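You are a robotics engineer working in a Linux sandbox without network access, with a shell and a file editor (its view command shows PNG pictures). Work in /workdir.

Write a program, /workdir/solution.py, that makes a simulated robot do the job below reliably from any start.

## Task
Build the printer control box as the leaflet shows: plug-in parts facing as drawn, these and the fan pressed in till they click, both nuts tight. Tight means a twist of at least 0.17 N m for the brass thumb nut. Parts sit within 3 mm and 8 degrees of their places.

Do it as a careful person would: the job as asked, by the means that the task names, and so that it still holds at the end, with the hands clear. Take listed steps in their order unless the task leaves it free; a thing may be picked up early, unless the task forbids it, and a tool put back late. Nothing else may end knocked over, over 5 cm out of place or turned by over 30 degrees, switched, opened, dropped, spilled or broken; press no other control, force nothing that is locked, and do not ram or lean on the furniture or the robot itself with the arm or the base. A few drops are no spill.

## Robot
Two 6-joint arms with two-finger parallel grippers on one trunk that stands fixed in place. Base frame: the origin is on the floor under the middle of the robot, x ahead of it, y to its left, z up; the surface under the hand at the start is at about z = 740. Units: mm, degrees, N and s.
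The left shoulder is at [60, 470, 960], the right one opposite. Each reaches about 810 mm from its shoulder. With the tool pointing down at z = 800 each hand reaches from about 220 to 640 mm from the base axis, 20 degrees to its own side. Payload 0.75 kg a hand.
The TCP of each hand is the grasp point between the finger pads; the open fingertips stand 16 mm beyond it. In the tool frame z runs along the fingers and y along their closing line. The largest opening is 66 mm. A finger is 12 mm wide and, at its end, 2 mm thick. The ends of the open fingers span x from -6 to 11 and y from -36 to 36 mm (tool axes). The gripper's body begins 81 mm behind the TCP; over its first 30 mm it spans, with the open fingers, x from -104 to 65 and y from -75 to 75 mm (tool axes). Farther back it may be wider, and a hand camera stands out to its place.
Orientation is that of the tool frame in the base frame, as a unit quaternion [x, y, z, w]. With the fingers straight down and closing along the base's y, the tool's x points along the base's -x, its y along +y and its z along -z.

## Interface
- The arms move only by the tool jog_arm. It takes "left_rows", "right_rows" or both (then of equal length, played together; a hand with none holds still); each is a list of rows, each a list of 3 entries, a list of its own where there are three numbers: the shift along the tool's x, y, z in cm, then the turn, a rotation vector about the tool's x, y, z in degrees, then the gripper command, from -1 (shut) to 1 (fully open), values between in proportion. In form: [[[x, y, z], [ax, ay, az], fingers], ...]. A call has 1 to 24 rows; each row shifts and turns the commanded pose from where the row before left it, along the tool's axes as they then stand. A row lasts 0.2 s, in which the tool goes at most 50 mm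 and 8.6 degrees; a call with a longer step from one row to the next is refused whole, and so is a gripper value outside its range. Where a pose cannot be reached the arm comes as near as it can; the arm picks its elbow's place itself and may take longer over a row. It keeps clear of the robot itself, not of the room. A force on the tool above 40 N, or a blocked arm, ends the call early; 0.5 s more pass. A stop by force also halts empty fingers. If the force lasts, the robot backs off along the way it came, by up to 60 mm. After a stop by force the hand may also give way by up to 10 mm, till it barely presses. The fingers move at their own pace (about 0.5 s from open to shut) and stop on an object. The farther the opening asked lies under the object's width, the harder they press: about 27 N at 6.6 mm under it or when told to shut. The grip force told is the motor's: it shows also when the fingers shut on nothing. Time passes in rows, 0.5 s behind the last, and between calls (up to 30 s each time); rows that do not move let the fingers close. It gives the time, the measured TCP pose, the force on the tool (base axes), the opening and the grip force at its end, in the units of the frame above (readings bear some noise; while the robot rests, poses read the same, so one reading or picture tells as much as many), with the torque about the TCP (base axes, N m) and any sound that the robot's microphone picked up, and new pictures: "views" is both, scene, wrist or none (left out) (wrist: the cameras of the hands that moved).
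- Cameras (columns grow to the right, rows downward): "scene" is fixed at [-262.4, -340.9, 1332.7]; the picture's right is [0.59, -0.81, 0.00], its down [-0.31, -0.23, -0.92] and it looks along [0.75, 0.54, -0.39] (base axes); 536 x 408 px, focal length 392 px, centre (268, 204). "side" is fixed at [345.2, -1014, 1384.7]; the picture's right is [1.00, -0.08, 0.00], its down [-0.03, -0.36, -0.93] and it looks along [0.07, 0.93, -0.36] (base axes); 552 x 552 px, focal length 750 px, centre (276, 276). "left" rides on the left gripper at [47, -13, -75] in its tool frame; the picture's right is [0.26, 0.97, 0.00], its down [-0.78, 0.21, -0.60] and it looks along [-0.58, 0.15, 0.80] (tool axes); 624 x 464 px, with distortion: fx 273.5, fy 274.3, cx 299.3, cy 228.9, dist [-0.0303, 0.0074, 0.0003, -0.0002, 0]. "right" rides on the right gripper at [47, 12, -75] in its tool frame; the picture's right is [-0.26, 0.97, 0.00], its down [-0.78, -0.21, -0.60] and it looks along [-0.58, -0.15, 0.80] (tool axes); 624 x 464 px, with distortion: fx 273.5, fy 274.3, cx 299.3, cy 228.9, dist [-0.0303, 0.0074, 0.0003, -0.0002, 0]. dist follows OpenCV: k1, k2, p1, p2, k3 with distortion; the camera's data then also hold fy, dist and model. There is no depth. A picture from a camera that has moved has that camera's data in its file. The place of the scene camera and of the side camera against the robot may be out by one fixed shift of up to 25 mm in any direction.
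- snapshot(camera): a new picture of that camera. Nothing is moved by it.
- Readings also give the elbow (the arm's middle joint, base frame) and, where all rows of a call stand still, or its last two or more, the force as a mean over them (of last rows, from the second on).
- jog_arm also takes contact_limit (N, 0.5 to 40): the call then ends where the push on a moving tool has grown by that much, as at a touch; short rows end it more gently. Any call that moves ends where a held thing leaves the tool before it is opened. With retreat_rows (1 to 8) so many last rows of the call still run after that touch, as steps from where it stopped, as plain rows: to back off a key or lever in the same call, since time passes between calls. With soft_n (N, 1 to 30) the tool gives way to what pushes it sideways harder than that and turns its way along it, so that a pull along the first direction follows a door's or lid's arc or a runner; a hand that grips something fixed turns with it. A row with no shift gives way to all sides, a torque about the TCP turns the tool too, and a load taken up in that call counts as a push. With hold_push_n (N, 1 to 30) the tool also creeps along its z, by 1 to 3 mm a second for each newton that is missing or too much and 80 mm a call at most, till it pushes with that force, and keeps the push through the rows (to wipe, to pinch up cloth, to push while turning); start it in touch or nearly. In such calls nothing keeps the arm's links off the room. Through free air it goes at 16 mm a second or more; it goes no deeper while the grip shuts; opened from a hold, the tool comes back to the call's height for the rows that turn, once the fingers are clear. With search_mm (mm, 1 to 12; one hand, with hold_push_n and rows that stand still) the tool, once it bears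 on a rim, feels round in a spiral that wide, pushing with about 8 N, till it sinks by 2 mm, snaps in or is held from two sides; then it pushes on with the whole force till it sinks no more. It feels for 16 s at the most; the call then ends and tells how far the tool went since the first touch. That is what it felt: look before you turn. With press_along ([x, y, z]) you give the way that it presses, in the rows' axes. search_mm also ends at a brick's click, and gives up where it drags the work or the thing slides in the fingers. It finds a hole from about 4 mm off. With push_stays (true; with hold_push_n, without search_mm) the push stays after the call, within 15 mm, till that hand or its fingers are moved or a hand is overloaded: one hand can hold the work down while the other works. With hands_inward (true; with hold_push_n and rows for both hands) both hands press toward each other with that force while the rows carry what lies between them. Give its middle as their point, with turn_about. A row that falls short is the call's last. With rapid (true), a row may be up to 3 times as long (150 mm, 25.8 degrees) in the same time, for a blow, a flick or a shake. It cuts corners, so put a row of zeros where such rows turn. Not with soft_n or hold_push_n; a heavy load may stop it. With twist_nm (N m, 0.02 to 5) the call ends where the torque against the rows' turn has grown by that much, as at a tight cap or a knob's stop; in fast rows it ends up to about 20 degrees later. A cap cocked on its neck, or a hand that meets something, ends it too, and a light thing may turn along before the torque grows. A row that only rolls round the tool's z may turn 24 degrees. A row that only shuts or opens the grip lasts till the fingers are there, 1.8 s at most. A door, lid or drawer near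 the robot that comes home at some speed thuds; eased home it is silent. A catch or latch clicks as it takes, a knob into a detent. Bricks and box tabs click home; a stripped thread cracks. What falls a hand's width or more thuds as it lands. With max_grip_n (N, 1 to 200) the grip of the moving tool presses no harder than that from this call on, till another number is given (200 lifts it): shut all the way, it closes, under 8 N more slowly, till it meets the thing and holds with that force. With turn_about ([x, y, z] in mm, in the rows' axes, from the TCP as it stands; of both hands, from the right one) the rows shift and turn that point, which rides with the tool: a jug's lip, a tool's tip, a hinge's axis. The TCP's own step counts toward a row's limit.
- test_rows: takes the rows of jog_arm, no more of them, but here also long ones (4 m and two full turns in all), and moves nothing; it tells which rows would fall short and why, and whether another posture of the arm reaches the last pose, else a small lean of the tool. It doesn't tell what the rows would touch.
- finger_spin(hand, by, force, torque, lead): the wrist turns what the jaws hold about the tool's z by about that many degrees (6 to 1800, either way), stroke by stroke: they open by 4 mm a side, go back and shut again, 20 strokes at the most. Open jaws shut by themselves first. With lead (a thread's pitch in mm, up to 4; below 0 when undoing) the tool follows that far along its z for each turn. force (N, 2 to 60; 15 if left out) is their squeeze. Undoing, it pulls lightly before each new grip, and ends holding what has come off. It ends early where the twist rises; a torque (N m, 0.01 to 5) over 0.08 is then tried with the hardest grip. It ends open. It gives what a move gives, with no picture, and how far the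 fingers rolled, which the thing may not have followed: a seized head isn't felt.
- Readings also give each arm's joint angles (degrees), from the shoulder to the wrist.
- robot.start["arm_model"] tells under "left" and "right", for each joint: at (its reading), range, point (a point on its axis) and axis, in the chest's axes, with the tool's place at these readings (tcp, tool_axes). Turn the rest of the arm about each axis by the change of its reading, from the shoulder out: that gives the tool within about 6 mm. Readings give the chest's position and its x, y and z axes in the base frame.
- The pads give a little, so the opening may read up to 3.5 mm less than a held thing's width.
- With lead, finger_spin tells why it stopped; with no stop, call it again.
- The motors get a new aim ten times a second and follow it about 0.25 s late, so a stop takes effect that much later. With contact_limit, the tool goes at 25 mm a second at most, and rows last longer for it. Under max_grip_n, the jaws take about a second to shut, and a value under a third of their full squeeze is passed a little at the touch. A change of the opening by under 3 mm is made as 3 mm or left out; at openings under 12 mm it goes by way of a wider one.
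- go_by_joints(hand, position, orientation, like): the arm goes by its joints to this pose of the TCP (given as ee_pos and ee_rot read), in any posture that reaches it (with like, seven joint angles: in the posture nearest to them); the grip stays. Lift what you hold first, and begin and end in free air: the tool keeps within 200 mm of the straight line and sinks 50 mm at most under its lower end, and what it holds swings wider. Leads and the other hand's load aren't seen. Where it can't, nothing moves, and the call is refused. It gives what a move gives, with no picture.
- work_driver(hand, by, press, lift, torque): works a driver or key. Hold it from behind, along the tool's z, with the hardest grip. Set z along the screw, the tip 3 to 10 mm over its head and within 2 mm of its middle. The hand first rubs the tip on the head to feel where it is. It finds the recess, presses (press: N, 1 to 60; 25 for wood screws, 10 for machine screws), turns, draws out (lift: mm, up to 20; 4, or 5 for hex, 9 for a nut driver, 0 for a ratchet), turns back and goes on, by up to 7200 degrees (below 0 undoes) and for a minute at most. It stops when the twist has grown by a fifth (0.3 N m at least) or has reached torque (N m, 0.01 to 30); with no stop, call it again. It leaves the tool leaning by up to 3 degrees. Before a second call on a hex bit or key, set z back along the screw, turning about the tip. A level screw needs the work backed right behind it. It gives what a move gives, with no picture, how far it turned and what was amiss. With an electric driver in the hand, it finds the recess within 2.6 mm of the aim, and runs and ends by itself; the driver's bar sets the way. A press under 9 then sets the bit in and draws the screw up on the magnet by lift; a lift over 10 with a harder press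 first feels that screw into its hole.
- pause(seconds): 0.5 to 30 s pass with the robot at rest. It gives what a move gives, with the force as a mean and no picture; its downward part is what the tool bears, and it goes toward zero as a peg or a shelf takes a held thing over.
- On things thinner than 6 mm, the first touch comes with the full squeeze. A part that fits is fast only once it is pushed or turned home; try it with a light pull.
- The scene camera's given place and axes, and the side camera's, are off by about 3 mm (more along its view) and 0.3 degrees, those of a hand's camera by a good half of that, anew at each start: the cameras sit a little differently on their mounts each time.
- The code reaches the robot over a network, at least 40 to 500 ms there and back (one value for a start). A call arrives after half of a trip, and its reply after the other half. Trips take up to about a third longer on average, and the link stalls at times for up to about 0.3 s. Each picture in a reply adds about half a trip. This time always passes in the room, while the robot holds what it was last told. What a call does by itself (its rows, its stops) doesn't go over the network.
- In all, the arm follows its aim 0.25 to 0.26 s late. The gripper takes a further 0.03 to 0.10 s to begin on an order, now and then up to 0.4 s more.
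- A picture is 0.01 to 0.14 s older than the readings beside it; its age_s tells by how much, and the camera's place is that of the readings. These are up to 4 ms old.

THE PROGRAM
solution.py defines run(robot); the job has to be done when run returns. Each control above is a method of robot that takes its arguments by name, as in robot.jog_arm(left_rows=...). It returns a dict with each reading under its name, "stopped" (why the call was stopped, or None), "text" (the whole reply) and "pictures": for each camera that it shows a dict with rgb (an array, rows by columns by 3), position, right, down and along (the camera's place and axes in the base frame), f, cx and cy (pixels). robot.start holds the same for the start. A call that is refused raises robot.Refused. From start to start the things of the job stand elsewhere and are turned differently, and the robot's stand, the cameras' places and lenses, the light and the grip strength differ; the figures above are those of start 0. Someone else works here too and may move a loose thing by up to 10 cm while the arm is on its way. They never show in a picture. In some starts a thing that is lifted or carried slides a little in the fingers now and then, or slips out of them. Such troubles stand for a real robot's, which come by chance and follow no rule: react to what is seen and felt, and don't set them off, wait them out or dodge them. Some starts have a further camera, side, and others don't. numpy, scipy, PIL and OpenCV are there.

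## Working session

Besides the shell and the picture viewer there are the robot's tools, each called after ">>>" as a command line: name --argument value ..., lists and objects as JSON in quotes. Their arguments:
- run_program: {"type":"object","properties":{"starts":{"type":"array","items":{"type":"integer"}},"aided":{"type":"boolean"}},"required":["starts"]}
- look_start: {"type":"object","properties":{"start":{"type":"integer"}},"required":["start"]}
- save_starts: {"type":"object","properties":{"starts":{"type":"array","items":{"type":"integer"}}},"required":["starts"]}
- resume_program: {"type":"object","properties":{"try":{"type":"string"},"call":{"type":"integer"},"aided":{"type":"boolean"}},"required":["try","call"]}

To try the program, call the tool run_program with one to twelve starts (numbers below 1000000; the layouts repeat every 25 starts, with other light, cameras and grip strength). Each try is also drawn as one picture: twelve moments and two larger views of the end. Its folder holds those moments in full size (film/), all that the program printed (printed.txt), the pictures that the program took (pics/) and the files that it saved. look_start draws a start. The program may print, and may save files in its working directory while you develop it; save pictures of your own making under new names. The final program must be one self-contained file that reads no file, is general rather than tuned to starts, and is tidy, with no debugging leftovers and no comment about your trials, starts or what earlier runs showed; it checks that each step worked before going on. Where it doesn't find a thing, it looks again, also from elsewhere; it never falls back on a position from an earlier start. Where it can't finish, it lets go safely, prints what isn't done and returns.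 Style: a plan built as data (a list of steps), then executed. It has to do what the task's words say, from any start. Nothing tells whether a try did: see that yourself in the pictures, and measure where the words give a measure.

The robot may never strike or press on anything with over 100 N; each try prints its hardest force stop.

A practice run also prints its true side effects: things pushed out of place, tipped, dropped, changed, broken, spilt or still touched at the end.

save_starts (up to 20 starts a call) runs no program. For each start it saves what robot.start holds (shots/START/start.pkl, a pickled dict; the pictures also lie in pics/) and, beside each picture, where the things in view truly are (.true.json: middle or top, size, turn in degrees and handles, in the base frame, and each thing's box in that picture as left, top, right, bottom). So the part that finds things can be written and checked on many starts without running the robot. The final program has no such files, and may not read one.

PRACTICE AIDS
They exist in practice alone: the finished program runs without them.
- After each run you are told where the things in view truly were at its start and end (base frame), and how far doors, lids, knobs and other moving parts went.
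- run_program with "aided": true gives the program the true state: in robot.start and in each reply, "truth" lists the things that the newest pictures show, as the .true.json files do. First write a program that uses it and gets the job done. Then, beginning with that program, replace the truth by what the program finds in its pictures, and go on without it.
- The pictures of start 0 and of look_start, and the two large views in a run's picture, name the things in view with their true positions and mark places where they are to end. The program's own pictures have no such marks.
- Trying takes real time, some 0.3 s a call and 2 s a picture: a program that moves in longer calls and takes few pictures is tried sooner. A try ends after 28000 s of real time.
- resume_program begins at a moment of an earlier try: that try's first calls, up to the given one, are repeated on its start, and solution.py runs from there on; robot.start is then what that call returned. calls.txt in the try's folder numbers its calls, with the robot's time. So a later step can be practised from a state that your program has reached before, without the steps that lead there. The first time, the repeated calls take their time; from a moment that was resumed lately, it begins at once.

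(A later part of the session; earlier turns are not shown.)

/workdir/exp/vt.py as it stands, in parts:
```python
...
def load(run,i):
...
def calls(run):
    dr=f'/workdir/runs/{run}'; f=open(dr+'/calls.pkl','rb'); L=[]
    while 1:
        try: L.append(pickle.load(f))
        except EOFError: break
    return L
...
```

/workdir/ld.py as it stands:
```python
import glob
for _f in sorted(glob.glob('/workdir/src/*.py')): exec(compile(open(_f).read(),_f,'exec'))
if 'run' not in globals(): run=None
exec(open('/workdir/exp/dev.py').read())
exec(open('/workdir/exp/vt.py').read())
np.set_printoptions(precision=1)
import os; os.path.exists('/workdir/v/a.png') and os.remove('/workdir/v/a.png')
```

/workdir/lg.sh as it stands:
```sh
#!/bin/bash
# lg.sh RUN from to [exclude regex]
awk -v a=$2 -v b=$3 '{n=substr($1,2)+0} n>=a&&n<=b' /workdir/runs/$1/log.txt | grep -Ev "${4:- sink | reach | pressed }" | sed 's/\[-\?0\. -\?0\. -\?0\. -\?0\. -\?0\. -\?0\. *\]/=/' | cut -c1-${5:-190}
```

```bash
cd /workdir && ./lg.sh 024_start56 867 1200 ' sink | reach | pressed [0-9]|head pan|halo' 220 | head -70
```

```text
#867 released True [0.6 0. 0.4] yaw-1 tilt1 case[400, 111]-90
#867 == STEP 8 plug the red fuse into socket 10A
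#867 way red fuse 86 4.85 [('left', 19, 41, 45, [520, 308, 748], 0), ('left', 19, 0, 0, [366, 159, 753], 0)] 14
#871 see red fuse 0.76 0.84 [0.9 -0.8 -0.1 -0.5 1.8 -0.8] 0.40
#878 see red fuse 0.70 0.88 [-0.2 0.2 -0.3 -0.1 0.2 -0.1] 0.53
#882 grip 19 17.80
#886 in hand NEW 0.90 0.93 0.80 [0.3 0. 0.2 -0. -1. -0.1] 17.80
#890 in hand  0.50 0.75 0.80  17.80
#903 see red fuse 0.47 0.69 [4. -0.2 -3.4 1.7 -1.3 0.7] 3.55
#903 way red fuse 0 0.00 [('left', 19, 0, 0, [366, 159, 753], 0)] 2
#907 see red fuse 0.40 0.45 [6. 0.4 0.1 0.4 -1.2 -1.8] -0.04
#914 see red fuse 0.35 0.42 [0.3 -0.2 -0.6 0.6 -1.1 -0.2] 0.64
#927 search red fuse [536. 316. 755.] [('red fuse', 0.8, 0.93, 756)]
#927 TROUBLE the red fuse was not where it had been
#931 way red fuse 91 9.79 [('left', 19, 3, 4, [528, 312, 750], 90), ('left', 19, 44, 45, [520, 308, 748], 0), ('left', 19, 0, 0, [364, 158, 753], 0)] 175
#936 see red fuse 0.77 0.94 [0.5 -0.3 -1.7 1.3 -1.5 0.1] 1.30
#941 see red fuse 0.71 0.94 [0. -0.3 -0.3 0.3 -0.1 -0. ] 0.95
#950 grip 19 0.00
#967 search red fuse [548. 304. 755.] [('red fuse', 0.86, 0.95, 838)]
#967 TROUBLE the red fuse was not gripped
#971 way red fuse 90 8.45 [('left', 19, 24, 24, [536, 304, 750], 90), ('left', 19, 45, 45, [532, 296, 748], 0), ('left', 19, 0, 0, [364, 159, 753], 0)] 127
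#975 see red fuse 0.83 0.96 [0. 0. -2. 0.5 -0.2 -0.6] 1.87
#980 see red fuse 0.78 0.94 [1. 0.5 -0.4 -0. 0. -0.1] 1.35
#985 grip 19 0.00
#1002 search red fuse [612. 228. 753.] [('red fuse', 0.87, 0.78, 521)]
#1002 TROUBLE the red fuse was not gripped
#1006 way red fuse 86 13.36 [('left', 19, 25, 23, [547, 207, 742], 90)] 8
#1010 see red fuse 0.82 0.92 [-0.1 0.6 -2.1 -0.2 3.5 -0.2] 2.00
#1015 see red fuse 0.85 0.92 [0.3 -0.2 -0.8 0.1 0.4 0. ] 1.82
#1018 grip 19.61 17.80
#1023 in hand NEW 0.70 0.83 0.89 [-0.5 -0.3 0. 0.1 -0. 1. ] 17.80
#1026 in hand  0.89 0.89 0.90  17.80
#1040 see red fuse 0.85 0.92 [1.6 -0.6 -0.9 2.4 0.6 -0.7] 1.34
#1040 way red fuse 90 7.64 [('left', 19, 4, 4, [544, 202, 742], 90), ('left', 19, 45, 45, [544, 212, 740], 0), ('left', 19, 0, 0, [364, 159, 753], 0)] 139
#1044 see red fuse 0.74 0.94 [0.1 -1.2 -0.8 0.1 -0.6 -0.4] 0.84
#1048 see red fuse 0.80 0.94 [0.4 0.2 -0.4 -0.1 0.2 0.5] 0.82
#1053 grip 19 17.80
#1058 in hand NEW 0.67 0.69 0.92 [0.1 0. 0.1 -0.1 0.4 0.1] 17.80
#1061 in hand  0.66 0.69 0.85  17.80
#1074 see red fuse 0.79 0.93 [0.7 -0.1 -1.9 2.1 -0.4 -0.1] 1.97
#1074 way red fuse 90 4.98 [('left', 19, 45, 45, [544, 200, 740], 0), ('left', 19, 0, 0, [364, 159, 753], 0)] 22
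#1079 see red fuse 0.96 0.89 [0.2 0.6 -1.5 0.2 -0.1 0.5] 1.55
#1085 see red fuse 0.95 0.85 [-0. -0.8 -0.2 -0.2 -0.1 0.4] 0.96
#1088 grip 19 17.80
#1093 in hand NEW 0.92 0.92 0.88 [0.4 0.1 0.2 -0.1 2.3 -0. ] 17.80
#1097 in hand  0.45 0.69 0.62  17.80
#1109 see red fuse 0.81 0.83 [2.7 -1.2 -0.4 1.2 0.7 0.5] 0.53
#1109 way red fuse 0 0.00 [('left', 19, 0, 0, [364, 159, 753], 0)] 2
#1114 see red fuse 0.86 0.82 [0.3 1.2 -0.2 0.8 -0.3 -0.1] 0.23
#1118 see red fuse 0.92 0.83 [0. -0.1 -0.1 -0. 0. 0. ] 0.25
#1122 grip 19 17.80
#1126 in hand NEW 0.21 0.80 0.78 [-0.9 -0. -0. -0.1 -0.3 -0.3] 17.80
#1129 in hand  0.58 0.63 0.81  17.80
#1129 box main board 0.64 0.89 [1.3 0.4 0.4 -0.1 -0.5 -0.1]
#1132 in hand  0.54 0.58 0.85  17.80
#1132 box main board 0.62 0.88 [0.2 0.3 0. -0. 0. 0. ]
#1135 feeler [0. 0.]
#1141 entered red fuse 0.20 true [-0. -1. 5.9] yaw-180 tilt2 case[401, 111]-90
#1147 rose 4.53 0.61
#1165 released True [0. -1. 0.9] yaw-180 tilt3 case[401, 111]-90
#1165 == STEP 9 plug the blue fuse into socket 15A
#1165 way blue fuse 90 7.51 [('left', 19, 1, 0, [503, 359, 750], 90), ('left', 19, 44, 45, [508, 368, 748], 0), ('left', 19, 0, 0, [365, 135, 753], 0)] 190
#1169 see blue fuse 0.27 0.36 [4.2 -0.3 0.8 -0.5 0.9 2. ] -0.90
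#1182 search blue fuse [508. 360. 755.] [('driver', 0.45, 0.53, 179), ('blue fuse', 0.91, 0.78, 583)]
#1182 TROUBLE the blue fuse was not where it had been
#1186 way blue fuse 89 6.22 [('left', 19, 39, 50, [520, 368, 748], 0), ('left', 19, 0, 0, [364, 135, 753], 0)] 4
#1190 see blue fuse 0.96 0.81 [-0.8 -0.1 -2.1 -1.4 0.5 0.2] 1.90
#1194 see blue fuse 0.92 0.75 [0.5 0.1 -0.2 -0.4 -0.1 0. ] 1.10
#1199 grip 19 17.80
```

```bash
cd /workdir; ./lg.sh 024_start30 355 495 ' sink | reach | pressed [0-9]|head pan|halo|in hand  ' 200 | head -50
```

```text
#355 grip 13.50 12.40
#360 in hand NEW 0.45 0.69 0.74 [0.3 -0.5 -0.3 0.6 1.7 -0.4] 12.40
#361 TROUBLE INJECTED [-17.7 -11.9]
#380 search driver [432. 64. 760.6] [('driver', 0.73, 0.83, 764), ('blue fuse', 0.32, 0.34, -1)]
#380 TROUBLE the driver slipped out of the fingers
#384 way driver 95 8.17 [('left', 21, 0, 0, [565, 421, 756], 95), ('left', 21, 45, 49, [556, 416, 748], 0), ('left', 13, 4, 4, [434, 75, 753], 0)] 34
#388 see driver 0.80 0.89 [1.6 -1.1 -0. 0.6 -1.2 0.5] 0.06
#393 see driver 0.73 0.90 [0. -0. -0. -0. -0. -0.3] 0.06
#396 grip 21.00 19.80
#401 in hand NEW 0.77 0.77 0.86 [-0. 0. -0.1 -1.2 0.1 -0.3] 19.80
#416 see driver 0.83 0.85 [1. -0.1 0.3 0.4 0.8 0.6] -0.29
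#416 way driver 95 5.16 [('left', 21, 45, 49, [568, 416, 748], 0), ('left', 13, 4, 4, [434, 75, 753], 0)] 32
#420 see driver 0.76 0.84 [-0.7 -0.3 -0.3 -0.3 0.8 -1.2] 0.16
#424 see driver 0.66 0.76 [0.1 0.2 -0.1 -0. -0.2 0.4] 0.17
#427 grip 21.00 19.80
#432 in hand NEW 0.36 0.56 0.73 [-0.6 0.1 0.1 -0.3 1. -0.3] 19.80
#449 see driver 0.71 0.88 [1.4 -0.7 0.3 -0.6 1.6 -1.3] -0.06
#449 way driver 0 0.39 [('left', 13, 4, 4, [434, 75, 753], 0)] 30
#454 see driver 0.76 0.85 [-0.3 1.6 1. 0.9 -1.3 0.6] -0.73
#458 see driver 0.59 0.80 [-0. -0.1 0.2 0.2 -0.1 0.3] -0.51
#463 grip 13.50 12.50
#469 in hand NEW 0.70 0.71 0.64 [-0.1 0. -0. -0.4 0.7 -0.6] 12.40
#472 box main board 0.59 0.86 [0.5 0.1 0.2 -0.1 -0.2 0.1]
#476 box main board 0.53 0.85 [0.2 0. -0.1 0. -0. -0. ]
#480 feeler [0. 0.]
#486 entered driver 0.66 true [-0.8 -0.6 3.9] yaw-1 tilt0 case[400, 63]-89
#494 rose 2.66 0.56
```

```bash
cd /workdir && ./lg.sh 024_start56 886 990 ' pressed [0-9]|head pan|halo' 150 | head -70; ls runs/024_start56 | head; cat pv.py
```

```text
#886 in hand NEW 0.90 0.93 0.80 [0.3 0. 0.2 -0. -1. -0.1] 17.80
#890 in hand  0.50 0.75 0.80  17.80
#891 reach 1 [0.5 -0.2 -0.4] [-0.3 -1.1] [1.6 1.2]
#892 sink 2.00 [0.2 -0.6 1.3] 4.50
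#893 sink 0.80 [0.2 -0.5 0.3] 1.20
#894 sink -0.40 [-0.7 0.3 -1.1] 3.60
#895 sink -1.60 [0.7 -0.5 -1. ] 4.80
#896 sink -2.80 [0.9 -0.7 -1. ] 6.00
#903 see red fuse 0.47 0.69 [4. -0.2 -3.4 1.7 -1.3 0.7] 3.55
#903 way red fuse 0 0.00 [('left', 19, 0, 0, [366, 159, 753], 0)] 2
#907 see red fuse 0.40 0.45 [6. 0.4 0.1 0.4 -1.2 -1.8] -0.04
#910 reach 1 [0.3 0.1 0.5] [-0.3 -0.6] [1.6 0.6]
#912 reach 1 [0.4 -0.5 1. ] [-0.5 -0.6] [1.3 0.6]
#914 see red fuse 0.35 0.42 [0.3 -0.2 -0.6 0.6 -1.1 -0.2] 0.64
#927 search red fuse [536. 316. 755.] [('red fuse', 0.8, 0.93, 756)]
#927 TROUBLE the red fuse was not where it had been
#931 way red fuse 91 9.79 [('left', 19, 3, 4, [528, 312, 750], 90), ('left', 19, 44, 45, [520, 308, 748], 0), ('left', 19, 0, 0, [364, 158, 753], 0)] 
#936 see red fuse 0.77 0.94 [0.5 -0.3 -1.7 1.3 -1.5 0.1] 1.30
#939 reach 1 [-0. -0. 0.1] [-0.7 -0.3] [1.2 0.9]
#941 see red fuse 0.71 0.94 [0. -0.3 -0.3 0.3 -0.1 -0. ] 0.95
#949 reach 4 [-3.1 0.8 -5.9] [-0.7 -0.3] [1.2 0.9]
#950 grip 19 0.00
#967 search red fuse [548. 304. 755.] [('red fuse', 0.86, 0.95, 838)]
#967 TROUBLE the red fuse was not gripped
#971 way red fuse 90 8.45 [('left', 19, 24, 24, [536, 304, 750], 90), ('left', 19, 45, 45, [532, 296, 748], 0), ('left', 19, 0, 0, [364, 159, 753], 0)
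#975 see red fuse 0.83 0.96 [0. 0. -2. 0.5 -0.2 -0.6] 1.87
#978 reach 1 [0.1 0.2 -0.3] [-0.3 -0.9] [1.6 0.2]
#980 see red fuse 0.78 0.94 [1. 0.5 -0.4 -0. 0. -0.1] 1.35
#984 reach 4 [-0.5 0.6 -2.3] [0.3 -0.8] [2.2 0. ]
#985 grip 19 0.00
calls.pkl
calls.txt
film
film.png
fits.pkl
log.txt
pics
printed.txt
solution.py
start.pkl
# pv.py cols scale run:n,n ... : raw pictures (scale<1: whole picture, else the middle)
exec(open('/workdir/ld.py').read())
s=float(sys.argv[2])
show([pic(a.split(':')[0],int(n),np.s_[:,:] if s<1 else np.s_[20:300,130:480],s) for a in sys.argv[3:] for n in a.split(':')[1].split(',')],int(sys.argv[1]))
```

```bash
cd /workdir && export OMP_NUM_THREADS=1 && python3 pv.py 3 1.2 024_start56:890,903,907,914,941,980
```

```text
(no output)
```

View /workdir/v/a.png

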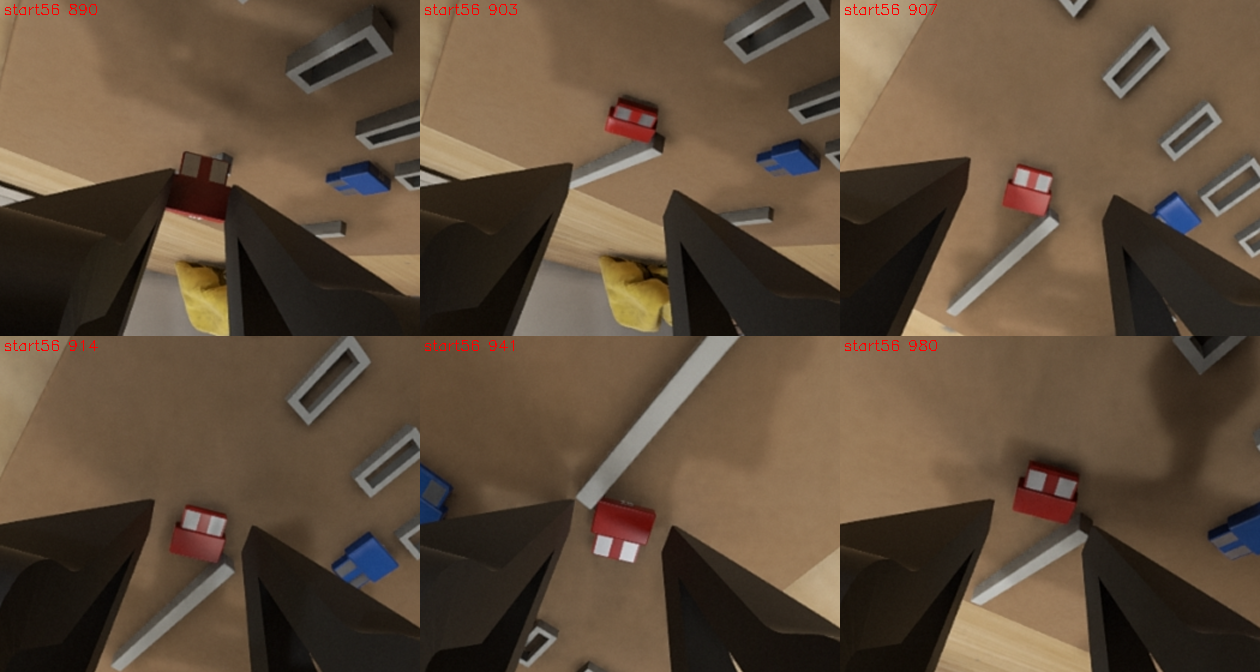

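```bash
cd /workdir && cat src/c_models.py | sed -n 1,114p; grep -n "module board\|hood board" runs/024_start56/log.txt | head; cat ld.py | head -60
```

```text
# ---------------------------------------------------------------- the things of the job
# Each thing has its origin in the middle of its underside (the main board: of its upper face),
# x to the right as drawn in the leaflet, y to the back and z up.

PEGS = [(-64, 44), (64, 14), (-64, -44), (64, -44)]
POSTS = [(-83, 0), (83, 0)]
RADIO_NEST = shift(102, -61, 8)
SOCKET_DEPTH = 6.0
SOCKETS = {  # colour, x, y, pocket along x, pocket along y
    "X": ("black", -42, 32, 8.6, 18.6), "Y": ("black", -14, 32, 8.6, 18.6),
    "Z": ("black", 14, 32, 8.6, 18.6), "E": ("black", 42, 32, 8.6, 18.6),
    "RADIO": ("black", -45, 0, 18.6, 5.0),
    "10A": ("red", -48, -32, 4.4, 15.6), "15A": ("blue", -24, -32, 4.4, 15.6),
    "POWER": ("green", 8, -34, 19.6, 8.6), "HEAT": ("orange", 42, -34, 10.6, 8.6),
}


def board_solids():
    solids = [box("circuit", 140, 100, (-1.6, 0)), box("grey", 26, 14, (0, 20)), box("black", (30, 44), 14, (0, 1)),
              box("grey", (-70, -58), (-24, -12), (0, 7))]
    solids += [prism("grey", 57, y, (0, 9), 3.4) for y in (-8.5, -20.5)]
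    solids += [prism("black", x, y, (0, 0.05), 2.75, 8) for x, y in PEGS]
    for colour, x, y, length, width in SOCKETS.values():
        solids += frame(colour, x, y, (0, SOCKET_DEPTH), length, width, 2)
    return solids


def case_solids():
    solids = [box("black", 184, 109, (0, 6))] + frame("black", 0, 0, (0, 16), 184, 109, 3)
    for x, y in POSTS:
        solids += [prism("black", x, y, (6, 46), 6), prism("grey", x, y, (46, 58), 3)]
    for x, y in PEGS:
        solids += [prism("brass", x, y, (6, 12), 4.5, 6), prism("grey", x, y, (12, 19), 2, 6)]
    return solids


def hood_solids():
    solids = [box("grey", 190, 115, (0, 33)), prism("black", 0, 0, (33, 33.05), 17.5, 16)]
    solids += frame("grey", 0, 0, (33, 42), 40.6, 40.6, 3)
    return solids + [prism("black", x, y, (33, 33.05), 3.7) for x, y in POSTS]


def slot_solids():
    return [box("black", (side * x - 1.2, side * x + 1.2), y, (33, 33.05))
            for side in (-1, 1) for x in range(32, 63, 6) for y in ((-45, -23), (23, 45))]


def module_board_solids():
    solids = [box("fibre", 250, 200, (0, 8))] + [box("grey", (x - 2, x + 2), (0, 80), (8, 16)) for x in (-45, 45)]
    for k, pocket in enumerate([(9.5, 19.5)] * 4 + [(5, 16.5)] * 2 + [(19.5, 6)]):
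        solids += frame("grey", 33.5 * k - 99, -61, (8, 12.5), *pocket, 2)
    return solids


def hood_board_solids():
    return ([box("fibre", 250, 200, (0, 8))] + [prism("grey", x, -66, (8, 14), 2.5, 6) for x in (58, 104)]
            + frame("grey", -95, -66, (8, 14), 20.5, 9.5, 2) + frame("grey", -51, -66, (8, 14), 11.5, 9.5, 2))


def foot(colour, length, width, height):
    """The block of a plug-in part that goes into the socket, bevelled below."""
    return colour, np.r_[box(colour, length, width, (0.8, height))[1], box(colour, length - 1.2, width - 1.2, [0])[1]]


def fuse_solids(colour):
    blades = [box("steel", 4.1, sorted((s * 1.9, s * 7)), (0.8, 8)) for s in (-1, 1)]
    return [foot(colour, 4, 15, 8), box(colour, 5, 19, (8, 19))] + blades


def plug_solids(colour, length, poles):
    solids = [foot(colour, length - 2, 8, 8), box(colour, length, 12, (8, 21))]
    for x in 5.08 * (np.arange(poles) - (poles - 1) / 2):
        solids += [prism("grey", x, 0, (21, 21.1), 1.8, 8), box("black", (x - 1.7, x + 1.7), (-6.1, -6), (11.3, 16.3))]
    return solids


def fan_solids():
    dots = [prism("grey", x, y, (20, 20.1), 2, 8) for x in (-16, 16) for y in (-16, 16)]
    return [box("black", 40, 40, (0, 20)), prism("grey", 0, 0, (20, 20.1), 7.1, 16)] + dots


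SHAPES = {
    "module board": Shape(module_board_solids(), 3.0),
    "hood board": Shape(hood_board_solids(), 3.0),
    "case": Shape(case_solids(), 2.0),
    "main board": Shape(board_solids(), 2.0),
    "hood": Shape(hood_solids(), 2.0),
    "slotted hood": Shape(hood_solids() + slot_solids(), 2.0),
    "vents": Shape([box("black", x, y, (33, 33.1)) for x in ((-70, -30), (30, 70)) for y in ((-46, -22), (22, 46))], 20.0),
    "driver": Shape([foot("black", 8, 18, 9), box("purple", 15, 21, (9, 10.6)), box("blue", 13.8, (-4, 9.5), (10.6, 21)),
                     prism("grey", 0, -7.5, (10.6, 12.1), 2.3, 8)], sunk=SOCKET_DEPTH),
    "radio": Shape([foot("black", 18, 4.4, 8), box("black", 21, 1.7, (8, 28)),
                    box("steel", 13.6, (-3.4, -0.85), (9.5, 20))], sunk=SOCKET_DEPTH),
    "red fuse": Shape(fuse_solids("red"), sunk=SOCKET_DEPTH),
    "blue fuse": Shape(fuse_solids("blue"), sunk=SOCKET_DEPTH),
    "green plug": Shape(plug_solids("green", 21, 4), sunk=SOCKET_DEPTH),
    "orange plug": Shape(plug_solids("orange", 12, 2), sunk=SOCKET_DEPTH),
    "nut": Shape([prism("brass", 0, 0, (0, 4), 7), prism("brass", 0, 0, (4, 14), 12),
                  prism("black", 0, 0, (-0.05, 14.05), 3.25)]),
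    "fan": Shape(fan_solids(), 1.5),
}

# A finger in the tool's frame, y counted from its gripping face.
FINGER_TIP = np.array([3.9, 0.0, 16.6])
FINGER_EDGES = [((-1, 0.05, 16.6), (8.8, 0.1, 16.6), 8), ((-1, 0.05, 16.6), (-21.4, 5.7, -40), 16),
                ((8.8, 2.1, 16.6), (14.1, 13.9, -10), 16)]
FINGER_HULLS = [
    np.array([(-1, 0, 16.6), (8.8, 0, 16.6), (-1, 2.1, 16.6), (8.8, 2.1, 16.6),
              (-21.4, 5.7, -40), (-21.4, 27, -40), (20, 5.7, -40), (20, 27, -40)]),
    np.array([(16.7 + 10 * np.cos(a), y, -48 + 10 * np.sin(a)) for a in np.arange(12) * np.pi / 6 for y in (5, 28)]),
    box("black", (-22, 23), (5.7, 28), (-66, -40))[1],
]
106:#112 module board [61.7 23.1 37.3 9.8 8.8 7.9]
107:#112 hood board [61.1 52.4 4. 4.2 18.9 10.8]
import glob
for _f in sorted(glob.glob('/workdir/src/*.py')): exec(compile(open(_f).read(),_f,'exec'))
if 'run' not in globals(): run=None
exec(open('/workdir/exp/dev.py').read())
exec(open('/workdir/exp/vt.py').read())
np.set_printoptions(precision=1)
import os; os.path.exists('/workdir/v/a.png') and os.remove('/workdir/v/a.png')
```

```bash
cd /workdir && cat exp/m30.py; cat exp/dev.py | head -120
```

```text
import pickle,sys,glob,numpy as np
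def recs(run):
    f=open(f'/workdir/runs/{run}/calls.pkl','rb')
    while True:
        try: yield pickle.load(f)
        except EOFError: return
first=True
for d in sorted(glob.glob('/workdir/runs/'+sys.argv[1])):
    run=d.split('/')[-1]; last={}
    for n,(name,k,r,_) in enumerate(recs(run)):
        T=r.get('truth') or []
        if first and T: print([t for t in T if 'fuse' in t['name']][:1]); first=False
        mb=[t for t in T if t['name']=='main board']
        for t in T:
            if t['name'] in('red blade fuse','blue blade fuse','green terminal plug','orange terminal plug','radio module','case fan','main board','case hood'): last[t['name']]=t
        D=[t for t in T if t['name']=='motor driver']
        if len(D)==4: last['drv']=D
    print(run,' '.join(f"{k[:6]}:{t['centre'][2]:.0f}/{t['tilt']}" if k!='drv' else 'drv:'+','.join(f"{u['centre'][2]:.0f}/{u['tilt']}" for u in t) for k,t in sorted(last.items())))


# ---- development wrapper
import pickle,time,traceback
np.set_printoptions(suppress=True,linewidth=200,precision=1)
LOG=None
def log(*a):
    s=' '.join(f'{v:.2f}' if isinstance(v,(float,np.floating)) else ' '.join(str(v).split()).replace('[ ','[') for v in a)
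    print(f'#{Recorder.n}',s,file=LOG,flush=True)
def brief(T): return f'{T[:3,3]} r{rotvec(T)}'
class Recorder:
    n=0; truth=None
    def __init__(s,robot):
        s.robot=robot; s.start=robot.start; s.Refused=robot.Refused; s.f=open('calls.pkl','wb'); s.keep('start',{},robot.start)
    def keep(s,name,k,r):
        r=dict(r); r['pictures']={c:{a:b for a,b in p.items() if a!='rgb'} for c,p in (r.get('pictures') or {}).items()}
        if r.get('truth'): Recorder.truth=r['truth']
        if r.get('stopped'): log('!! STOPPED',r['stopped'])
        pickle.dump((name,k,r,{a.name:(np.array(a.command),np.array(a.offsets)) for a in ARMS}),s.f); s.f.flush()
        ex=[l for l in r['text'].split('\n') if not l.startswith(('left_','right_','time','chest')) and 'joints allow' not in l and 'stops so far' not in l and 'picture' not in l and l not in('','taken')]
        if ex and name!='start': log('!!',ex)
    def __getattr__(s,name):
        def call(**k):
            if Recorder.n>CFG.get('cap',3000): raise KeyboardInterrupt('call cap')
            try: r=getattr(s.robot,name)(**k)
            except s.Refused as e: log('REFUSED',name,e); raise
            Recorder.n+=1; s.keep(name,k,r); return r
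        return call
ARMS=[]
_init=Arm.__init__
def _i(s,*a): _init(s,*a); ARMS.append(s)
Arm.__init__=_i
_run=run
def run(robot):
    global LOG
    LOG=open('log.txt','w'); t=time.time(); rec=Recorder(robot); CFG.update(eval(open('/workdir/cfg.txt').read()))
    if robot.start['time']>0:
        src=CFG['from']; first=pickle.load(open(f'/workdir/runs/{src[0]}/start.pkl','rb')); rec.start={**first,**robot.pause(seconds=.5),'pictures':first['pictures']}; Recorder.n+=1; rec.keep('pause',{},rec.start)
    else: CFG['from']=None
    pickle.dump(rec.start,open('start.pkl','wb'))
    try: _run(rec)
    except BaseException: log(traceback.format_exc()[-900:]); print('CRASH')
    save('end',False)
    log('real',time.time()-t,'cpu',time.process_time())
STATE=[]
KINDN={'motor driver':'driver','radio module':'radio','red blade fuse':'red fuse','blue blade fuse':'blue fuse','green terminal plug':'green plug','orange terminal plug':'orange plug','brass thumb nut':'nut','case fan':'fan','main board':'main board','control case':'case','case hood':'hood','module board':'module board','hood board':'hood board'}
def save(tag,shots=True):
    f=STATE[0]; T=f.bench.things
    d=dict(n=Recorder.n,things=[{k:v for k,v in vars(t).items() if k!='shape'} for t in T],obst=[o.shape.solids[0][1] for o in f.bench.obstacles],front=f.bench.front,
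      hands=[dict(offsets=h.offsets,command=h.command,jaws=h.jaws,mount=h.camera.mount,gain=h.camera.gain,reading=h.reading,held=T.index(h.held) if h.held in T else None,grip=h.grip) for h in f.hands],
      shots=[(f.hands.index(s.hand),cv2.imencode('.png',s.image)[1],s.reading,s.opening) for s in f.shots] if shots else [],extra=STATE[1:])
    pickle.dump(d,open(f'state_{tag}.pkl','wb'))
def restore(f,path):
    d=pickle.load(open(path,'rb')); b=f.bench; b.front=d['front']; b.obstacles=[obstacle(c) for c in d['obst']]; b.things=[]
    for t in d['things']: b.things.append(Thing(t['kind'],t['T'])); vars(b.things[-1]).update(t)
    for h,e in zip(f.hands,d['hands']):
        h.offsets,h.command,h.jaws,h.camera.mount,h.camera.gain,h.grip=[e[k] for k in('offsets','command','jaws','mount','gain','grip')]; h.held=None if e['held'] is None else b.things[e['held']]
    f.shots=[Shot(f.hands[k],cv2.imdecode(im,1),q,o) for k,im,q,o in d['shots']]
    return d
def report(bench):
    log('front',bench.front,[h.offsets for h in ARMS])
    for t in bench.things: log(t.kind,t.middle,'yaw',round(heading(t.T[:3,0])),'tilt',round(angle(t.T[:3,2],UP)),'up',t.T[2,:3])
CFG={}
def skip(b,number):
    src=CFG['from']; STEP[0]=number
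    if not STATE:
        STATE.extend([b.finder,{}])
        if src:
            d=restore(b.finder,f'/workdir/runs/{src[0]}/state_{src[1]}.pkl'); b.bench.one('case').seat=pose()
            if d['extra']: vars(b).update(d['extra'][0])
        if CFG.get('exec'): exec(open('/workdir/'+CFG['exec']).read(),{**globals(),'b':b})
    if CFG.get('exec'): return True
    STATE[1]={k:v for k,v in vars(b).items() if k in('case_home',)}
    if src and number<src[2] or number in CFG.get('skip',()): return True
    if number<=CFG.get('last',99)+1: save(number,number<=1); log('== STEP',number,PLAN[number].words)
    return number>CFG.get('last',99)
LAST={}
_shoot=Hand.shoot
LASTHAND=[None]
def wrap(d): return (d+180)%360-180
def _s(h): LASTHAND[0]=h; LAST[h.name]=_shoot(h); return LAST[h.name]
Hand.shoot=_s
def dump(tag,hand,thing,fit):
    s=LAST[hand.name]; v=hand.chain.forward(s.reading+hand.offsets)
    with open('fits.pkl','ab') as f: pickle.dump(dict(n=Recorder.n,tag=tag,hand=hand.name,kind=thing.kind,T=fit.T,tool=v,mount=hand.camera.mount,gain=hand.camera.gain,opening=s.opening,edges=fit.edges,png=cv2.imencode('.jpg',s.image,[1,98,cv2.IMWRITE_JPEG_SAMPLING_FACTOR,cv2.IMWRITE_JPEG_SAMPLING_FACTOR_444])[1]),f)

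def true_gap(thing,seat,case):
    L=Recorder.truth or []; C=[t for t in L if t['name']==('main board' if seat[2,3]<14 and thing.kind in SMALL else 'control case')] or [t for t in L if t['name']=='case hood']; M=[t for t in L if KINDN.get(t['name'])==thing.kind]
    if not C or not M: return None
    T=shift(*C[0]['centre'][:2],740)@turn(z=C[0]['yaw'])@seat; m=carry(T,thing.shape.middle); t=min(M,key=lambda t:norm(t['centre']-m))
    return f"{t['centre']-m} yaw{wrap(t['yaw']-heading(T[:3,0])):.0f} tilt{t['tilt']} case{[int(v) for v in C[0]['centre'][:2]]}{C[0]['yaw']:.0f}"

_enter=Builder.enter
DROPS={}
def _e(b,hand,seat,went_in):
    if CFG.get('drops'):
        if not DROPS:
            rng=DROPS['rng']=np.random.default_rng(int(abs(sum(b.robot.start['left_ee_pos']))*10)); DROPS['at']=set(rng.choice(CFG['drops'][1],CFG['drops'][0],replace=False).tolist())
        if STEP[0] in DROPS['at']:
            DROPS['at'].remove(STEP[0]); off=DROPS['rng'].uniform(7,25)*turn(z=DROPS['rng'].uniform(0,360))[:2,0]
            hand.move(shift(*off,LEAD_IN.get(hand.held.kind,6)+22)@b.case.T@seat@inverse(hand.grip)); log('TROUBLE INJECTED',off); hand.set_jaws(hand.opening+12); hand.step(shift(z=12)@hand.tool); hand.set_jaws(0)
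    return _enter(b,hand,seat,went_in)
Builder.enter=_e
STEP=[0]
```

```bash
cd /workdir && export OMP_NUM_THREADS=1 && cat > exp/m40.py <<'EOF'
# true moves of the flat boards over a run, and my estimate at step 1
import pickle,sys,glob,numpy as np
def recs(run):
    f=open(f'/workdir/runs/{run}/calls.pkl','rb')
    while True:
        try: yield pickle.load(f)
        except Exception: return
for d in sorted(glob.glob('/workdir/runs/'+sys.argv[1])):
    run=d.split('/')[-1]; last={}; out={}
    for n,(name,k,r,_) in enumerate(recs(run)):
        for t in r.get('truth') or []:
            if t['name'] in('module board','hood board'):
                p=np.r_[t['centre'][:2],t['yaw']]
                if t['name'] not in last: out[t['name']]=[p]; last[t['name']]=p
                elif np.abs(p-last[t['name']]).max()>1.5: out[t['name']].append(f"#{n}:{(p-last[t['name']]).round(0).astype(int).tolist()}"); last[t['name']]=p
    try: S=pickle.load(open(d+'/state_2.pkl','rb'))
    except Exception: continue
    s=run
    for t in S['things']:
        if t['kind'] in out:
            T=t['T']; e=np.r_[T[:2,3],np.degrees(np.arctan2(T[1,0],T[0,0]))]-out[t['kind']][0]
            s+=f" | {t['kind'][:4]} err{e.round(0).astype(int).tolist()} "+' '.join(out[t['kind']][1:6])
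    print(s)
EOF
python3 exp/m40.py '02[24]_*'
```

```text
022_start10 | modu err[-3, -2, 0] #435:[1, 9, -2] #437:[-6, -13, 1] | hood err[-3, -3, 0] 
022_start25 | modu err[-3, 2, 0]  | hood err[-2, 2, -1] #1404:[-2, -2, 0]
022_start27 | modu err[9, 2, -1]  | hood err[11, 1, 0] #1455:[2, 1, 0]
022_start29 | modu err[0, -1, 0]  | hood err[-3, -2, 0] 
022_start3 | modu err[-7, 0, 0]  | hood err[-6, 0, 0] 
022_start36 | modu err[1, 6, 1]  | hood err[36, -57, 17] 
022_start5 | modu err[4, -2, 0] #864:[1, -3, 1] | hood err[2, -3, 0] 
022_start6 | modu err[-3, 1, 0]  | hood err[-3, 1, 0] 
022_start7 | modu err[-4, -1, 0]  | hood err[-5, -1, 0] 
022_start8 | modu err[-4, 6, 1] #829:[3, 1, 1] | hood err[0, 5, 1] #999:[0, -2, 1] #1084:[-1, 2, -1] #1086:[-2, -1, 0]
024_start28 | modu err[-5, 2, 0]  | hood err[-5, 0, 0] 
024_start30 | modu err[5, -2, 0]  | hood err[3, -4, 0] 
024_start33 | modu err[-3, 5, 1] #1283:[2, -1, 0] | hood err[0, 3, 1] #1819:[-3, 0, 0]
024_start34 | modu err[1, 1, 0]  | hood err[1, 1, 0] #1068:[0, 2, 0]
024_start35 | modu err[-3, -1, 0] #641:[2, 0, 0] | hood err[-4, -4, 0] 
024_start50 | modu err[-3, 3, 0] #931:[-4, 1, 1] #1492:[7, -5, -1] #1758:[-1, -10, 1] | hood err[-1, 2, -1] #2765:[-2, -1, 0]
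024_start56 | modu err[-3, 0, 0] #945:[2, 0, 0] #950:[6, -10, 0] #981:[2, 0, 0] #985:[8, -3, 1] #987:[-4, 8, -1] | hood err[-3, 1, 0] 
024_start61 | modu err[0, 7, 1]  | hood err[37, -52, 20] #2210:[3, 3, -2] #2225:[-2, -1, 1] #2245:[-3, -2, 1]
```

```bash
cd /workdir && export OMP_NUM_THREADS=1; cat exp/vt.py | head -60; cat fv.py; grep -h "hood board \[" runs/02[24]_*/log.txt
```

```text
# offline tools
import pickle,glob,sys,time
np.set_printoptions(suppress=True,linewidth=200,precision=2)
def load(run,i):
    d=pickle.load(open(glob.glob(f'/workdir/runs/{run}*')[0]+f'/r{i:03d}.pkl','rb'))
    h=[k for k in d['pictures'] if k in('left','right')][0]; p=d['pictures'][h]
    d['h']=h; d['p']=p
    u,_,v=np.linalg.svd(np.array([p['right'],p['down'],p['along']]).T)
    d['C']=pose(p['position'],u@v); d['img']=LENS.straighten(p['rgb'])
    d['q']=np.array(d[h+'_joint angles'])[[0,1,3,4,5,6]]
    d['T']=pose(d[h+'_ee_pos'],Rotation.from_quat(d[h+'_ee_rot']).as_matrix())
    return d
LENS=Lens(pickle.load(open('/workdir/shots/0/start.pkl','rb'))['pictures']['left'])
def samp(img,uv,mode=cv2.INTER_LINEAR):
    uv=uv.astype(np.float32); return cv2.remap(img,uv[...,0],uv[...,1],mode,borderMode=cv2.BORDER_REPLICATE)
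def vis_edges(shape,T,mask=None):
    near,faces=LENS.render(shape,T)
    P=carry(T,shape.points); uv=LENS.project(P)
    N=shape.normals@T[:3,:3].T; fr=np.sum(N*carry(T,shape.anchors),1)<0
    ok=fr[shape.sides].any(1)&(uv>3).all(1)&(uv<[620,460]).all(1)
    t=LENS.project(P+0.1*shape.tangents@T[:3,:3].T)-uv; n=unit(t[:,::-1]*[1,-1])
    both=uv[:,None]+n[:,None]*np.array([-1.2,1.2])[:,None]
    nn=samp(near,both,cv2.INTER_NEAREST); ff=samp(faces,both,cv2.INTER_NEAREST)
    ok&=nn.min(1)<1/(P[:,2]-1.0)
    ok&=(ff[:,:,None]==shape.sides[:,None]).any((1,2))
    same=(ff>=0).all(1)&(shape.colours[ff[:,0]]==shape.colours[ff[:,1]])&(np.sum(shape.normals[ff[:,0]]*shape.normals[ff[:,1]],1)>.8)
    ok&=~same
    if mask is not None: ok&=samp(mask,uv[None],cv2.INTER_NEAREST)[0]==0
    return np.flatnonzero(ok),n[ok]
def seek(img,uv,n,reach):
    s=np.arange(-reach-1,reach+1.01,.5)
    pr=samp(img,uv[:,None]+n[:,None]*s[:,None])
    g=norm(pr[:,2:]-pr[:,:-2]); s=s[1:-1]
    pk=(g[:,1:-1]>=g[:,2:])&(g[:,1:-1]>g[:,:-2])
    sc=pk*np.minimum(g[:,1:-1],30)*np.exp(-.5*(s[1:-1]/reach)**2)
    k=sc.argmax(1)+1; r=np.arange(len(k)); a,b,c=g[r,k-1],g[r,k],g[r,k+1]
    off=s[k]+.25*(a-c)/np.minimum(a-2*b+c,-1e-3)
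    w=np.clip((b-3)/10,0,1)*(sc.max(1)>0)
    return uv+n*(off*(w>0))[:,None],w
def jac(P,n,c):
    g=n*LENS.focal/P[:,2:]; g=np.c_[g,-np.sum(g*P[:,:2],1)/P[:,2]]
    return np.c_[g,np.radians(np.cross(P-c,g))]
def efit(shape,T,img,sched=(12,8,5,3,2,2),mask=None):
    img=cv2.GaussianBlur(img.astype(np.float32),(0,0),.6)
    for reach in sched:
        I,n=vis_edges(shape,T,mask)
        if len(I)<10: return T,9,0
        tg,w=seek(img,LENS.project(carry(T,shape.points[I])),n,reach)
        for it in range(4):
            P=carry(T,shape.points[I]); r=np.sum((tg-LENS.project(P))*n,1); J=jac(P,n,T[:3,3])
            ww=w/(1+(r/(reach/(2+it)))**2)
            T=nudge(T,np.linalg.solve(J.T@(J*ww[:,None])+np.eye(6)*.05,J.T@(ww*r)))
    return T,np.median(np.abs(r[w>.3])),np.mean((np.abs(r)<.7)*w)
def draw(img,shape,T,s=2,mask=None,col=(255,255,0)):
    im=cv2.resize(img,None,fx=s,fy=s,interpolation=cv2.INTER_CUBIC)
    I,n=vis_edges(shape,T,mask)
    for u in LENS.project(carry(T,shape.points[I])): 
        x,y=np.round((u+.5)*s-.5).astype(int); im[y,x]=col
        if s>2: im[y-1:y+1,x-1:x+1]=col
    return im
# fv.py cols W scale run:n,n,... : overlays of logged fits
exec(open('/workdir/ld.py').read())
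cols,W,s=int(sys.argv[1]),int(sys.argv[2]),float(sys.argv[3]); ims=[]
for spec in sys.argv[4:]:
    r,ns=spec.split(':'); F=fits(r)
    for n in map(int,ns.split(',')):
        n=min((d['n'] for d in F),key=lambda m:abs(m-n)); D=[d for d in F if d['n']==n]; d=D[0]
        ims.append(crop(fview(d),carry(d['T'],SHAPES[d['kind']].middle) if W<400 else carry(d['tool']@d['mount'],(0,0,100)),[(SHAPES[e['kind']],e['T']) for e in D],W,s)); cv2.putText(ims[-1],str(n),(3,14),0,.5,(255,0,0),2)
show(ims,cols)
#114 hood board [56.9 51.1 8.6 4.5 8.2 7.4]
#115 hood board [56.8 48.7 5.1 5.9 9. 6.4]
#117 hood board [50.6 47.9 16.4 20.6 18.7 22.3]
#117 hood board [64.4 58.2 16.7 26.8 9.2 6.7]
#114 hood board [49.8 13.5 20. 18.7 3.6 7. ]
#114 hood board [4.6 4.1 3.1 2.2 2.6 2.1]
#122 hood board [52.2 44.4 29.3 25.4 10.4 6.9]
#110 hood board [63.4 58.7 20.8 11.6 4.3 5.4]
#115 hood board [67. 65. 5.5 5.3 10.8 21.2]
#114 hood board [62.9 61.9 3.8 4.6 6.5 10.1]
#114 hood board [48.1 26.1 21.4 24.6 4.4 3.6]
#117 hood board [52.1 24.8 16.6 15.7 5.4 10.5]
#115 hood board [62.9 60.5 2.9 4.8 5.5 5.6]
#113 hood board [60.8 59.7 6.1 5.9 8.6 7.6]
#116 hood board [65.3 59.7 16. 9.8 8.3 8.3]
#115 hood board [61.3 50.6 7.8 6.6 5.8 7.1]
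#112 hood board [61.1 52.4 4. 4.2 18.9 10.8]
#114 hood board [6.2 3.8 4.3 4.6 3.5 2.8]
```

```bash
cd /workdir && export OMP_NUM_THREADS=1 && sed -n 60,140p exp/vt.py; ls runs/024_start61
```

```text
    return im
def rectify(img,T,w,h,z,s):
    X,Y=np.meshgrid((np.arange(w*s)+.5)/s-w/2,h/2-(np.arange(h*s)+.5)/s)
    return samp(img,LENS.project(carry(T,np.dstack([X,Y,X*0+z]))),cv2.INTER_CUBIC)
def grid(im,w,h,s,step=10):
    for x in range(-int(w/2//step)*step,int(w/2)+1,step):
        u=int((x+w/2)*s); im[::4,min(u,im.shape[1]-1)]=(255,255,255); cv2.putText(im,str(x),(u-8,10),0,.35,(255,0,0))
    for y in range(-int(h/2//step)*step,int(h/2)+1,step):
        v=int((h/2-y)*s); im[min(v,im.shape[0]-1),::4]=(255,255,255); cv2.putText(im,str(y),(0,v+4),0,.35,(255,0,0))
    return im
def show(ims,cols,name='a'):
    ims=list(ims)
    while len(ims)%cols: ims.append(ims[0]*0)
    cv2.imwrite(f'/workdir/v/{name}.png',np.vstack([np.hstack(ims[i:i+cols]) for i in range(0,len(ims),cols)])[:,:,::-1])
def truthT(d,name,dz=0):
    t=[t for t in d['truth'] if t['name']==name][0]
    return pose(t['centre'])@turn(z=t['yaw'])@shift(z=dz)
def fingermask(run,ids):
    m=np.max([load(run,i)['img'].max(2) for i in ids],0); v=np.median([load(run,i)['img'][:,:,0] for i in ids],0)
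    return cv2.dilate((v<75).astype(np.uint8),np.ones((9,9),np.uint8))
def corner_map(shape):
    allc=np.concatenate([c for _,c in shape.solids]); st=np.cumsum([0]+[len(c) for _,c in shape.solids])
    own=[]
    for k,(_,c) in enumerate(shape.solids): own+=[k]*len(np.unique(np.round(ConvexHull(c).equations,4)+0.0,axis=0))
    A=[];B=[];Tt=[]
    for p,(f,_) in zip(shape.points,shape.sides):
        ring=shape.faces[f]; nx=np.roll(ring,-1,0); e=norm(ring-p)+norm(nx-p)-norm(nx-ring); k=e.argmin(); c=shape.solids[own[f]][1]
        A.append(st[own[f]]+norm(c-ring[k]).argmin()); B.append(st[own[f]]+norm(c-nx[k]).argmin()); Tt.append(norm(p-ring[k])/norm(nx[k]-ring[k]))
    return np.array(A),np.array(B),np.array(Tt)[:,None]
def bundle(build,par,obs,spacing=1.,sched=(4,3,3,2,2,1.5),damp=.5):
    # obs: list of [img,T,mask]
    par=dict(par); names=list(par)
    for reach in sched:
        sh=Shape(build(**par),spacing); A,B,t=corner_map(sh)
        def pts(p): c=np.concatenate([c for _,c in build(**p)]); return c[A]*(1-t)+c[B]*t
        P0=pts(par); D=np.stack([(pts({**par,n:par[n]+.01})-P0)/.01 for n in names],-1)
        M=[]
        for o in obs:
            I,n=vis_edges(sh,o[1],o[2]); tg,w=seek(cv2.GaussianBlur(o[0].astype(np.float32),(0,0),.5),LENS.project(carry(o[1],P0[I])),n,reach); M.append((I,n,tg,w))
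        x=np.zeros(len(names))
        for it in range(4):
            N=len(names)+6*len(obs); H=np.eye(N)*.05; g=np.zeros(N); H[:len(x),:len(x)]+=np.eye(len(x))*damp; R=[]
            for k,(o,(I,n,tg,w)) in enumerate(zip(obs,M)):
                P=carry(o[1],P0[I]+D[I]@x); r=np.sum((tg-LENS.project(P))*n,1); J=jac(P,n,o[1][:3,3])
                J=np.c_[np.einsum('mi,mip->mp',J[:,:3]@o[1][:3,:3],D[I]),J]; ww=w/(1+(r/(reach/(2+it)))**2)
                ix=np.r_[np.arange(len(x)),len(x)+6*k+np.arange(6)]; H[np.ix_(ix,ix)]+=J.T@(J*ww[:,None]); g[ix]+=J.T@(ww*r); R.append(np.abs(r[w>.3]))
            s=np.linalg.solve(H,g); x+=s[:len(x)]
            for k,o in enumerate(obs): o[1]=nudge(o[1],s[len(x)+6*k:][:6])
        par={n:par[n]+v for n,v in zip(names,x)}
    sd=np.sqrt(np.diag(np.linalg.inv(H)))[:len(x)]
    print('res',np.round([np.median(r) for r in R],2)); print(' '.join(f'{n}={v:.2f}'+('?' if e>.3 else '') for (n,v),e in zip(par.items(),sd)))
    return par,Shape(build(**par),spacing)
def multi(shape,T,img,mask,n=12,sig=(3,3,3,1,1,1),sched=(8,5,3,2),seed=0):
    rng=np.random.default_rng(seed); best=None
    for k in range(n):
        U,r,f=efit(shape,nudge(T,rng.normal(size=6)*sig*(k>0)),img,sched,mask)
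        if best is None or f>best[2]: best=(U,r,f)
    return best

def calls(run):
    dr=f'/workdir/runs/{run}'; f=open(dr+'/calls.pkl','rb'); L=[]
    while 1:
        try: L.append(pickle.load(f))
        except EOFError: break
    return L
def shots(run,h):
    files=sorted(glob.glob(f'/workdir/runs/{run}/pics/*_{h}*.png')); k=0; last={}
    for n,(name,_,r,st) in enumerate(calls(run)):
        last={**last,**r}
        if h in r['pictures']:
            r['pictures'][h]['rgb']=cv2.imread(files[k])[:,:,::-1].copy() if n else pickle.load(open(f'/workdir/runs/{run}/start.pkl','rb'))['pictures'][h]['rgb']
            k+=1; yield n,last
CH={'left':Chain(np.array([60,470,960.]),-1),'right':Chain(np.array([60,-470,960.]),1)}
def reading(r,h):
    c=np.array(r[h+'_joint angles'])[JOINTS]; return c+np.linalg.pinv(CH[h].jacobian(c)[:3])@(r[h+'_ee_pos']-CH[h].forward(c)[:3,3])
def setup(run,h):
    S=[r for n,r in shots(run,h)]
    for r in S: r['img']=LENS.straighten(r['pictures'][h]['rgb']); r['q']=reading(r,h)
    c=Camera(S[0]['pictures'][h],CH[h].forward(S[0]['q']))
    c.balance([r['img'] for r in S[:7]]); c.calibrate([r['img'] for r in S if r[h+'_opening']>65.5][:6],66.0)
    return c,S
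calls.pkl
calls.txt
film
film.png
fits.pkl
log.txt
pics
printed.txt
solution.py
start.pkl
state_0.pkl
state_1.pkl
state_10.pkl
state_11.pkl
state_12.pkl
state_13.pkl
state_14.pkl
state_15.pkl
state_16.pkl
state_17.pkl
state_18.pkl
state_19.pkl
state_2.pkl
state_3.pkl
state_4.pkl
state_5.pkl
state_6.pkl
state_7.pkl
state_8.pkl
state_9.pkl
state_end.pkl
```

```bash
cd /workdir && export OMP_NUM_THREADS=1 && sed -n 140,200p exp/vt.py
```

```text
    return c,S
KIND={'motor driver':'driver','radio module':'radio','red blade fuse':'red fuse','blue blade fuse':'blue fuse','green terminal plug':'green plug','orange terminal plug':'orange plug','brass thumb nut':'nut','case fan':'fan','main board':'main board','control case':'case','case hood':'hood','module board':'module board','hood board':'hood board'}
def mid(sh): return (sh.corners.min(0)+sh.corners.max(0))/2
class Fake:
    def __init__(s,run): s.start=pickle.load(open(f'/workdir/runs/{run}/start.pkl','rb'))
def state(run,tag):
    r=Fake(run); b=Bench(); f=Finder(b,[Hand(r,h,b) for h in('left','right')]); d=restore(f,f'/workdir/runs/{run}/state_{tag}.pkl')
    for h,e in zip(f.hands,d['hands']): h.reading=e['reading']
    f.d=d; return f
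def moves(run,thr=1.5):
    seen={}; last={}
    for n,(name,k,r,st) in enumerate(calls(run)):
        last={**last,**r}
        for t in r.get('truth') or []:
            if 'yaw' not in t: continue
            c=np.array(t['centre']); L=seen.setdefault(t['name'],[])
            near=[e for e in L if norm(e[0]-c)<thr]
            if near: near[0][1]=n
            else:
                if len(L)>={'motor driver':4,'brass thumb nut':2}.get(t['name'],1): 
                    e=min(L,key=lambda e:norm(e[0]-c)); print(n,t['name'],c,t['yaw'],t.get('tilt'),'was',e[0],'at',e[1])
                L.append([c,n])
TRUTH0=pickle.load(open('/workdir/truth0.pkl','rb'))
def check(f,s):
    out=[]
    for t in TRUTH0[s%25]:
        if t['name'] in KIND:
            L=f.bench.all(KIND[t['name']])
            if not L: out.append(KIND[t['name']]+' MISSING'); continue
            m=min(L,key=lambda m:norm(m.middle-t['centre']))
            out.append(f"{m.kind[:6]} {','.join(str(int(round(v))) for v in m.middle-t['centre'])} y{wrap(heading(m.T[:3,0])-t['yaw']):.0f} t{angle(m.T[:3,2],UP)-t['tilt']:.0f}")
    print(s,'front',f.bench.front,' | '.join(out))
PAL=np.array([[200,170,120],[120,80,40],[0,0,0],[220,220,220],[0,80,255],[160,0,200],[255,0,0],[0,255,0],[0,100,0],[255,130,0],[255,255,0]],np.uint8)
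def crop(v,point,things=(),W=64,s=3,seg=False):
    im=np.clip(v.image,0,255).astype(np.uint8)
    if seg: im=PAL[CHANCES[v.codes][...,:11].argmax(-1)]
    im=cv2.resize(im,None,fx=s,fy=s,interpolation=cv2.INTER_CUBIC)
    for sh,T in things:
        for u in v.outline(sh,inverse(v.camera)@T)[1]:
            x,y=np.round((u+.5)*s-.5).astype(int); im[y,x]=(255,255,0)
    n=int(W*s); return cv2.getRectSubPix(im,(n,n),tuple(map(float,v.pixels(point)*s)))
def gmap(f,s=1.2):
    V=f.views(f.shots); im=np.dstack([ground_map(V,[v.image[...,c] for v in V],8)[0] for c in range(3)]).clip(0,255).astype(np.uint8)
    w,seen=ground_map(V,[v.chance(0) for v in V],8); fb=ground_map(V,[v.chance(1) for v in V],8)[0]
    return [cv2.resize(x[:150][::-1,::-1],None,fx=s,fy=s) for x in(im,(np.dstack([w,fb,seen*.3])*255).astype(np.uint8))]
def fits(run):
    f=open(f'/workdir/runs/{run}/fits.pkl','rb'); L=[]
    while 1:
        try: L.append(pickle.load(f))
        except Exception: return L
def fview(d):
    c=Camera.__new__(Camera); c.lens=LENS; c.mount=d['mount']
    return View(LENS,cv2.imdecode(d['png'],1)*d['gain'],d['tool']@d['mount'],c.hidden(d['opening']))
def track(run,a,b,h):
    C=calls(run)
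    for n in range(a,b+1):
        r=C[n][2]
        if C[n][0] not in('pause','snapshot'): print(n,C[n][0][0],*np.round(r[h+'_ee_pos']).astype(int),'q',*np.round(r[h+'_joint angles']).astype(int)[JOINTS],'o',int(r[h+'_opening']),'F',*np.round(r[h+'_wrist_force']).astype(int))
def raw(run,ns,cols=3,s=.6):
    show([cv2.putText(cv2.resize(cv2.imread(glob.glob(f'/workdir/runs/{run}/pics/{n:03d}_*.png')[0])[:,:,::-1],None,fx=s,fy=s,interpolation=cv2.INTER_AREA),str(n),(3,14),0,.5,(255,0,0),2) for n in ns],cols)
@functools.lru_cache(None)
```

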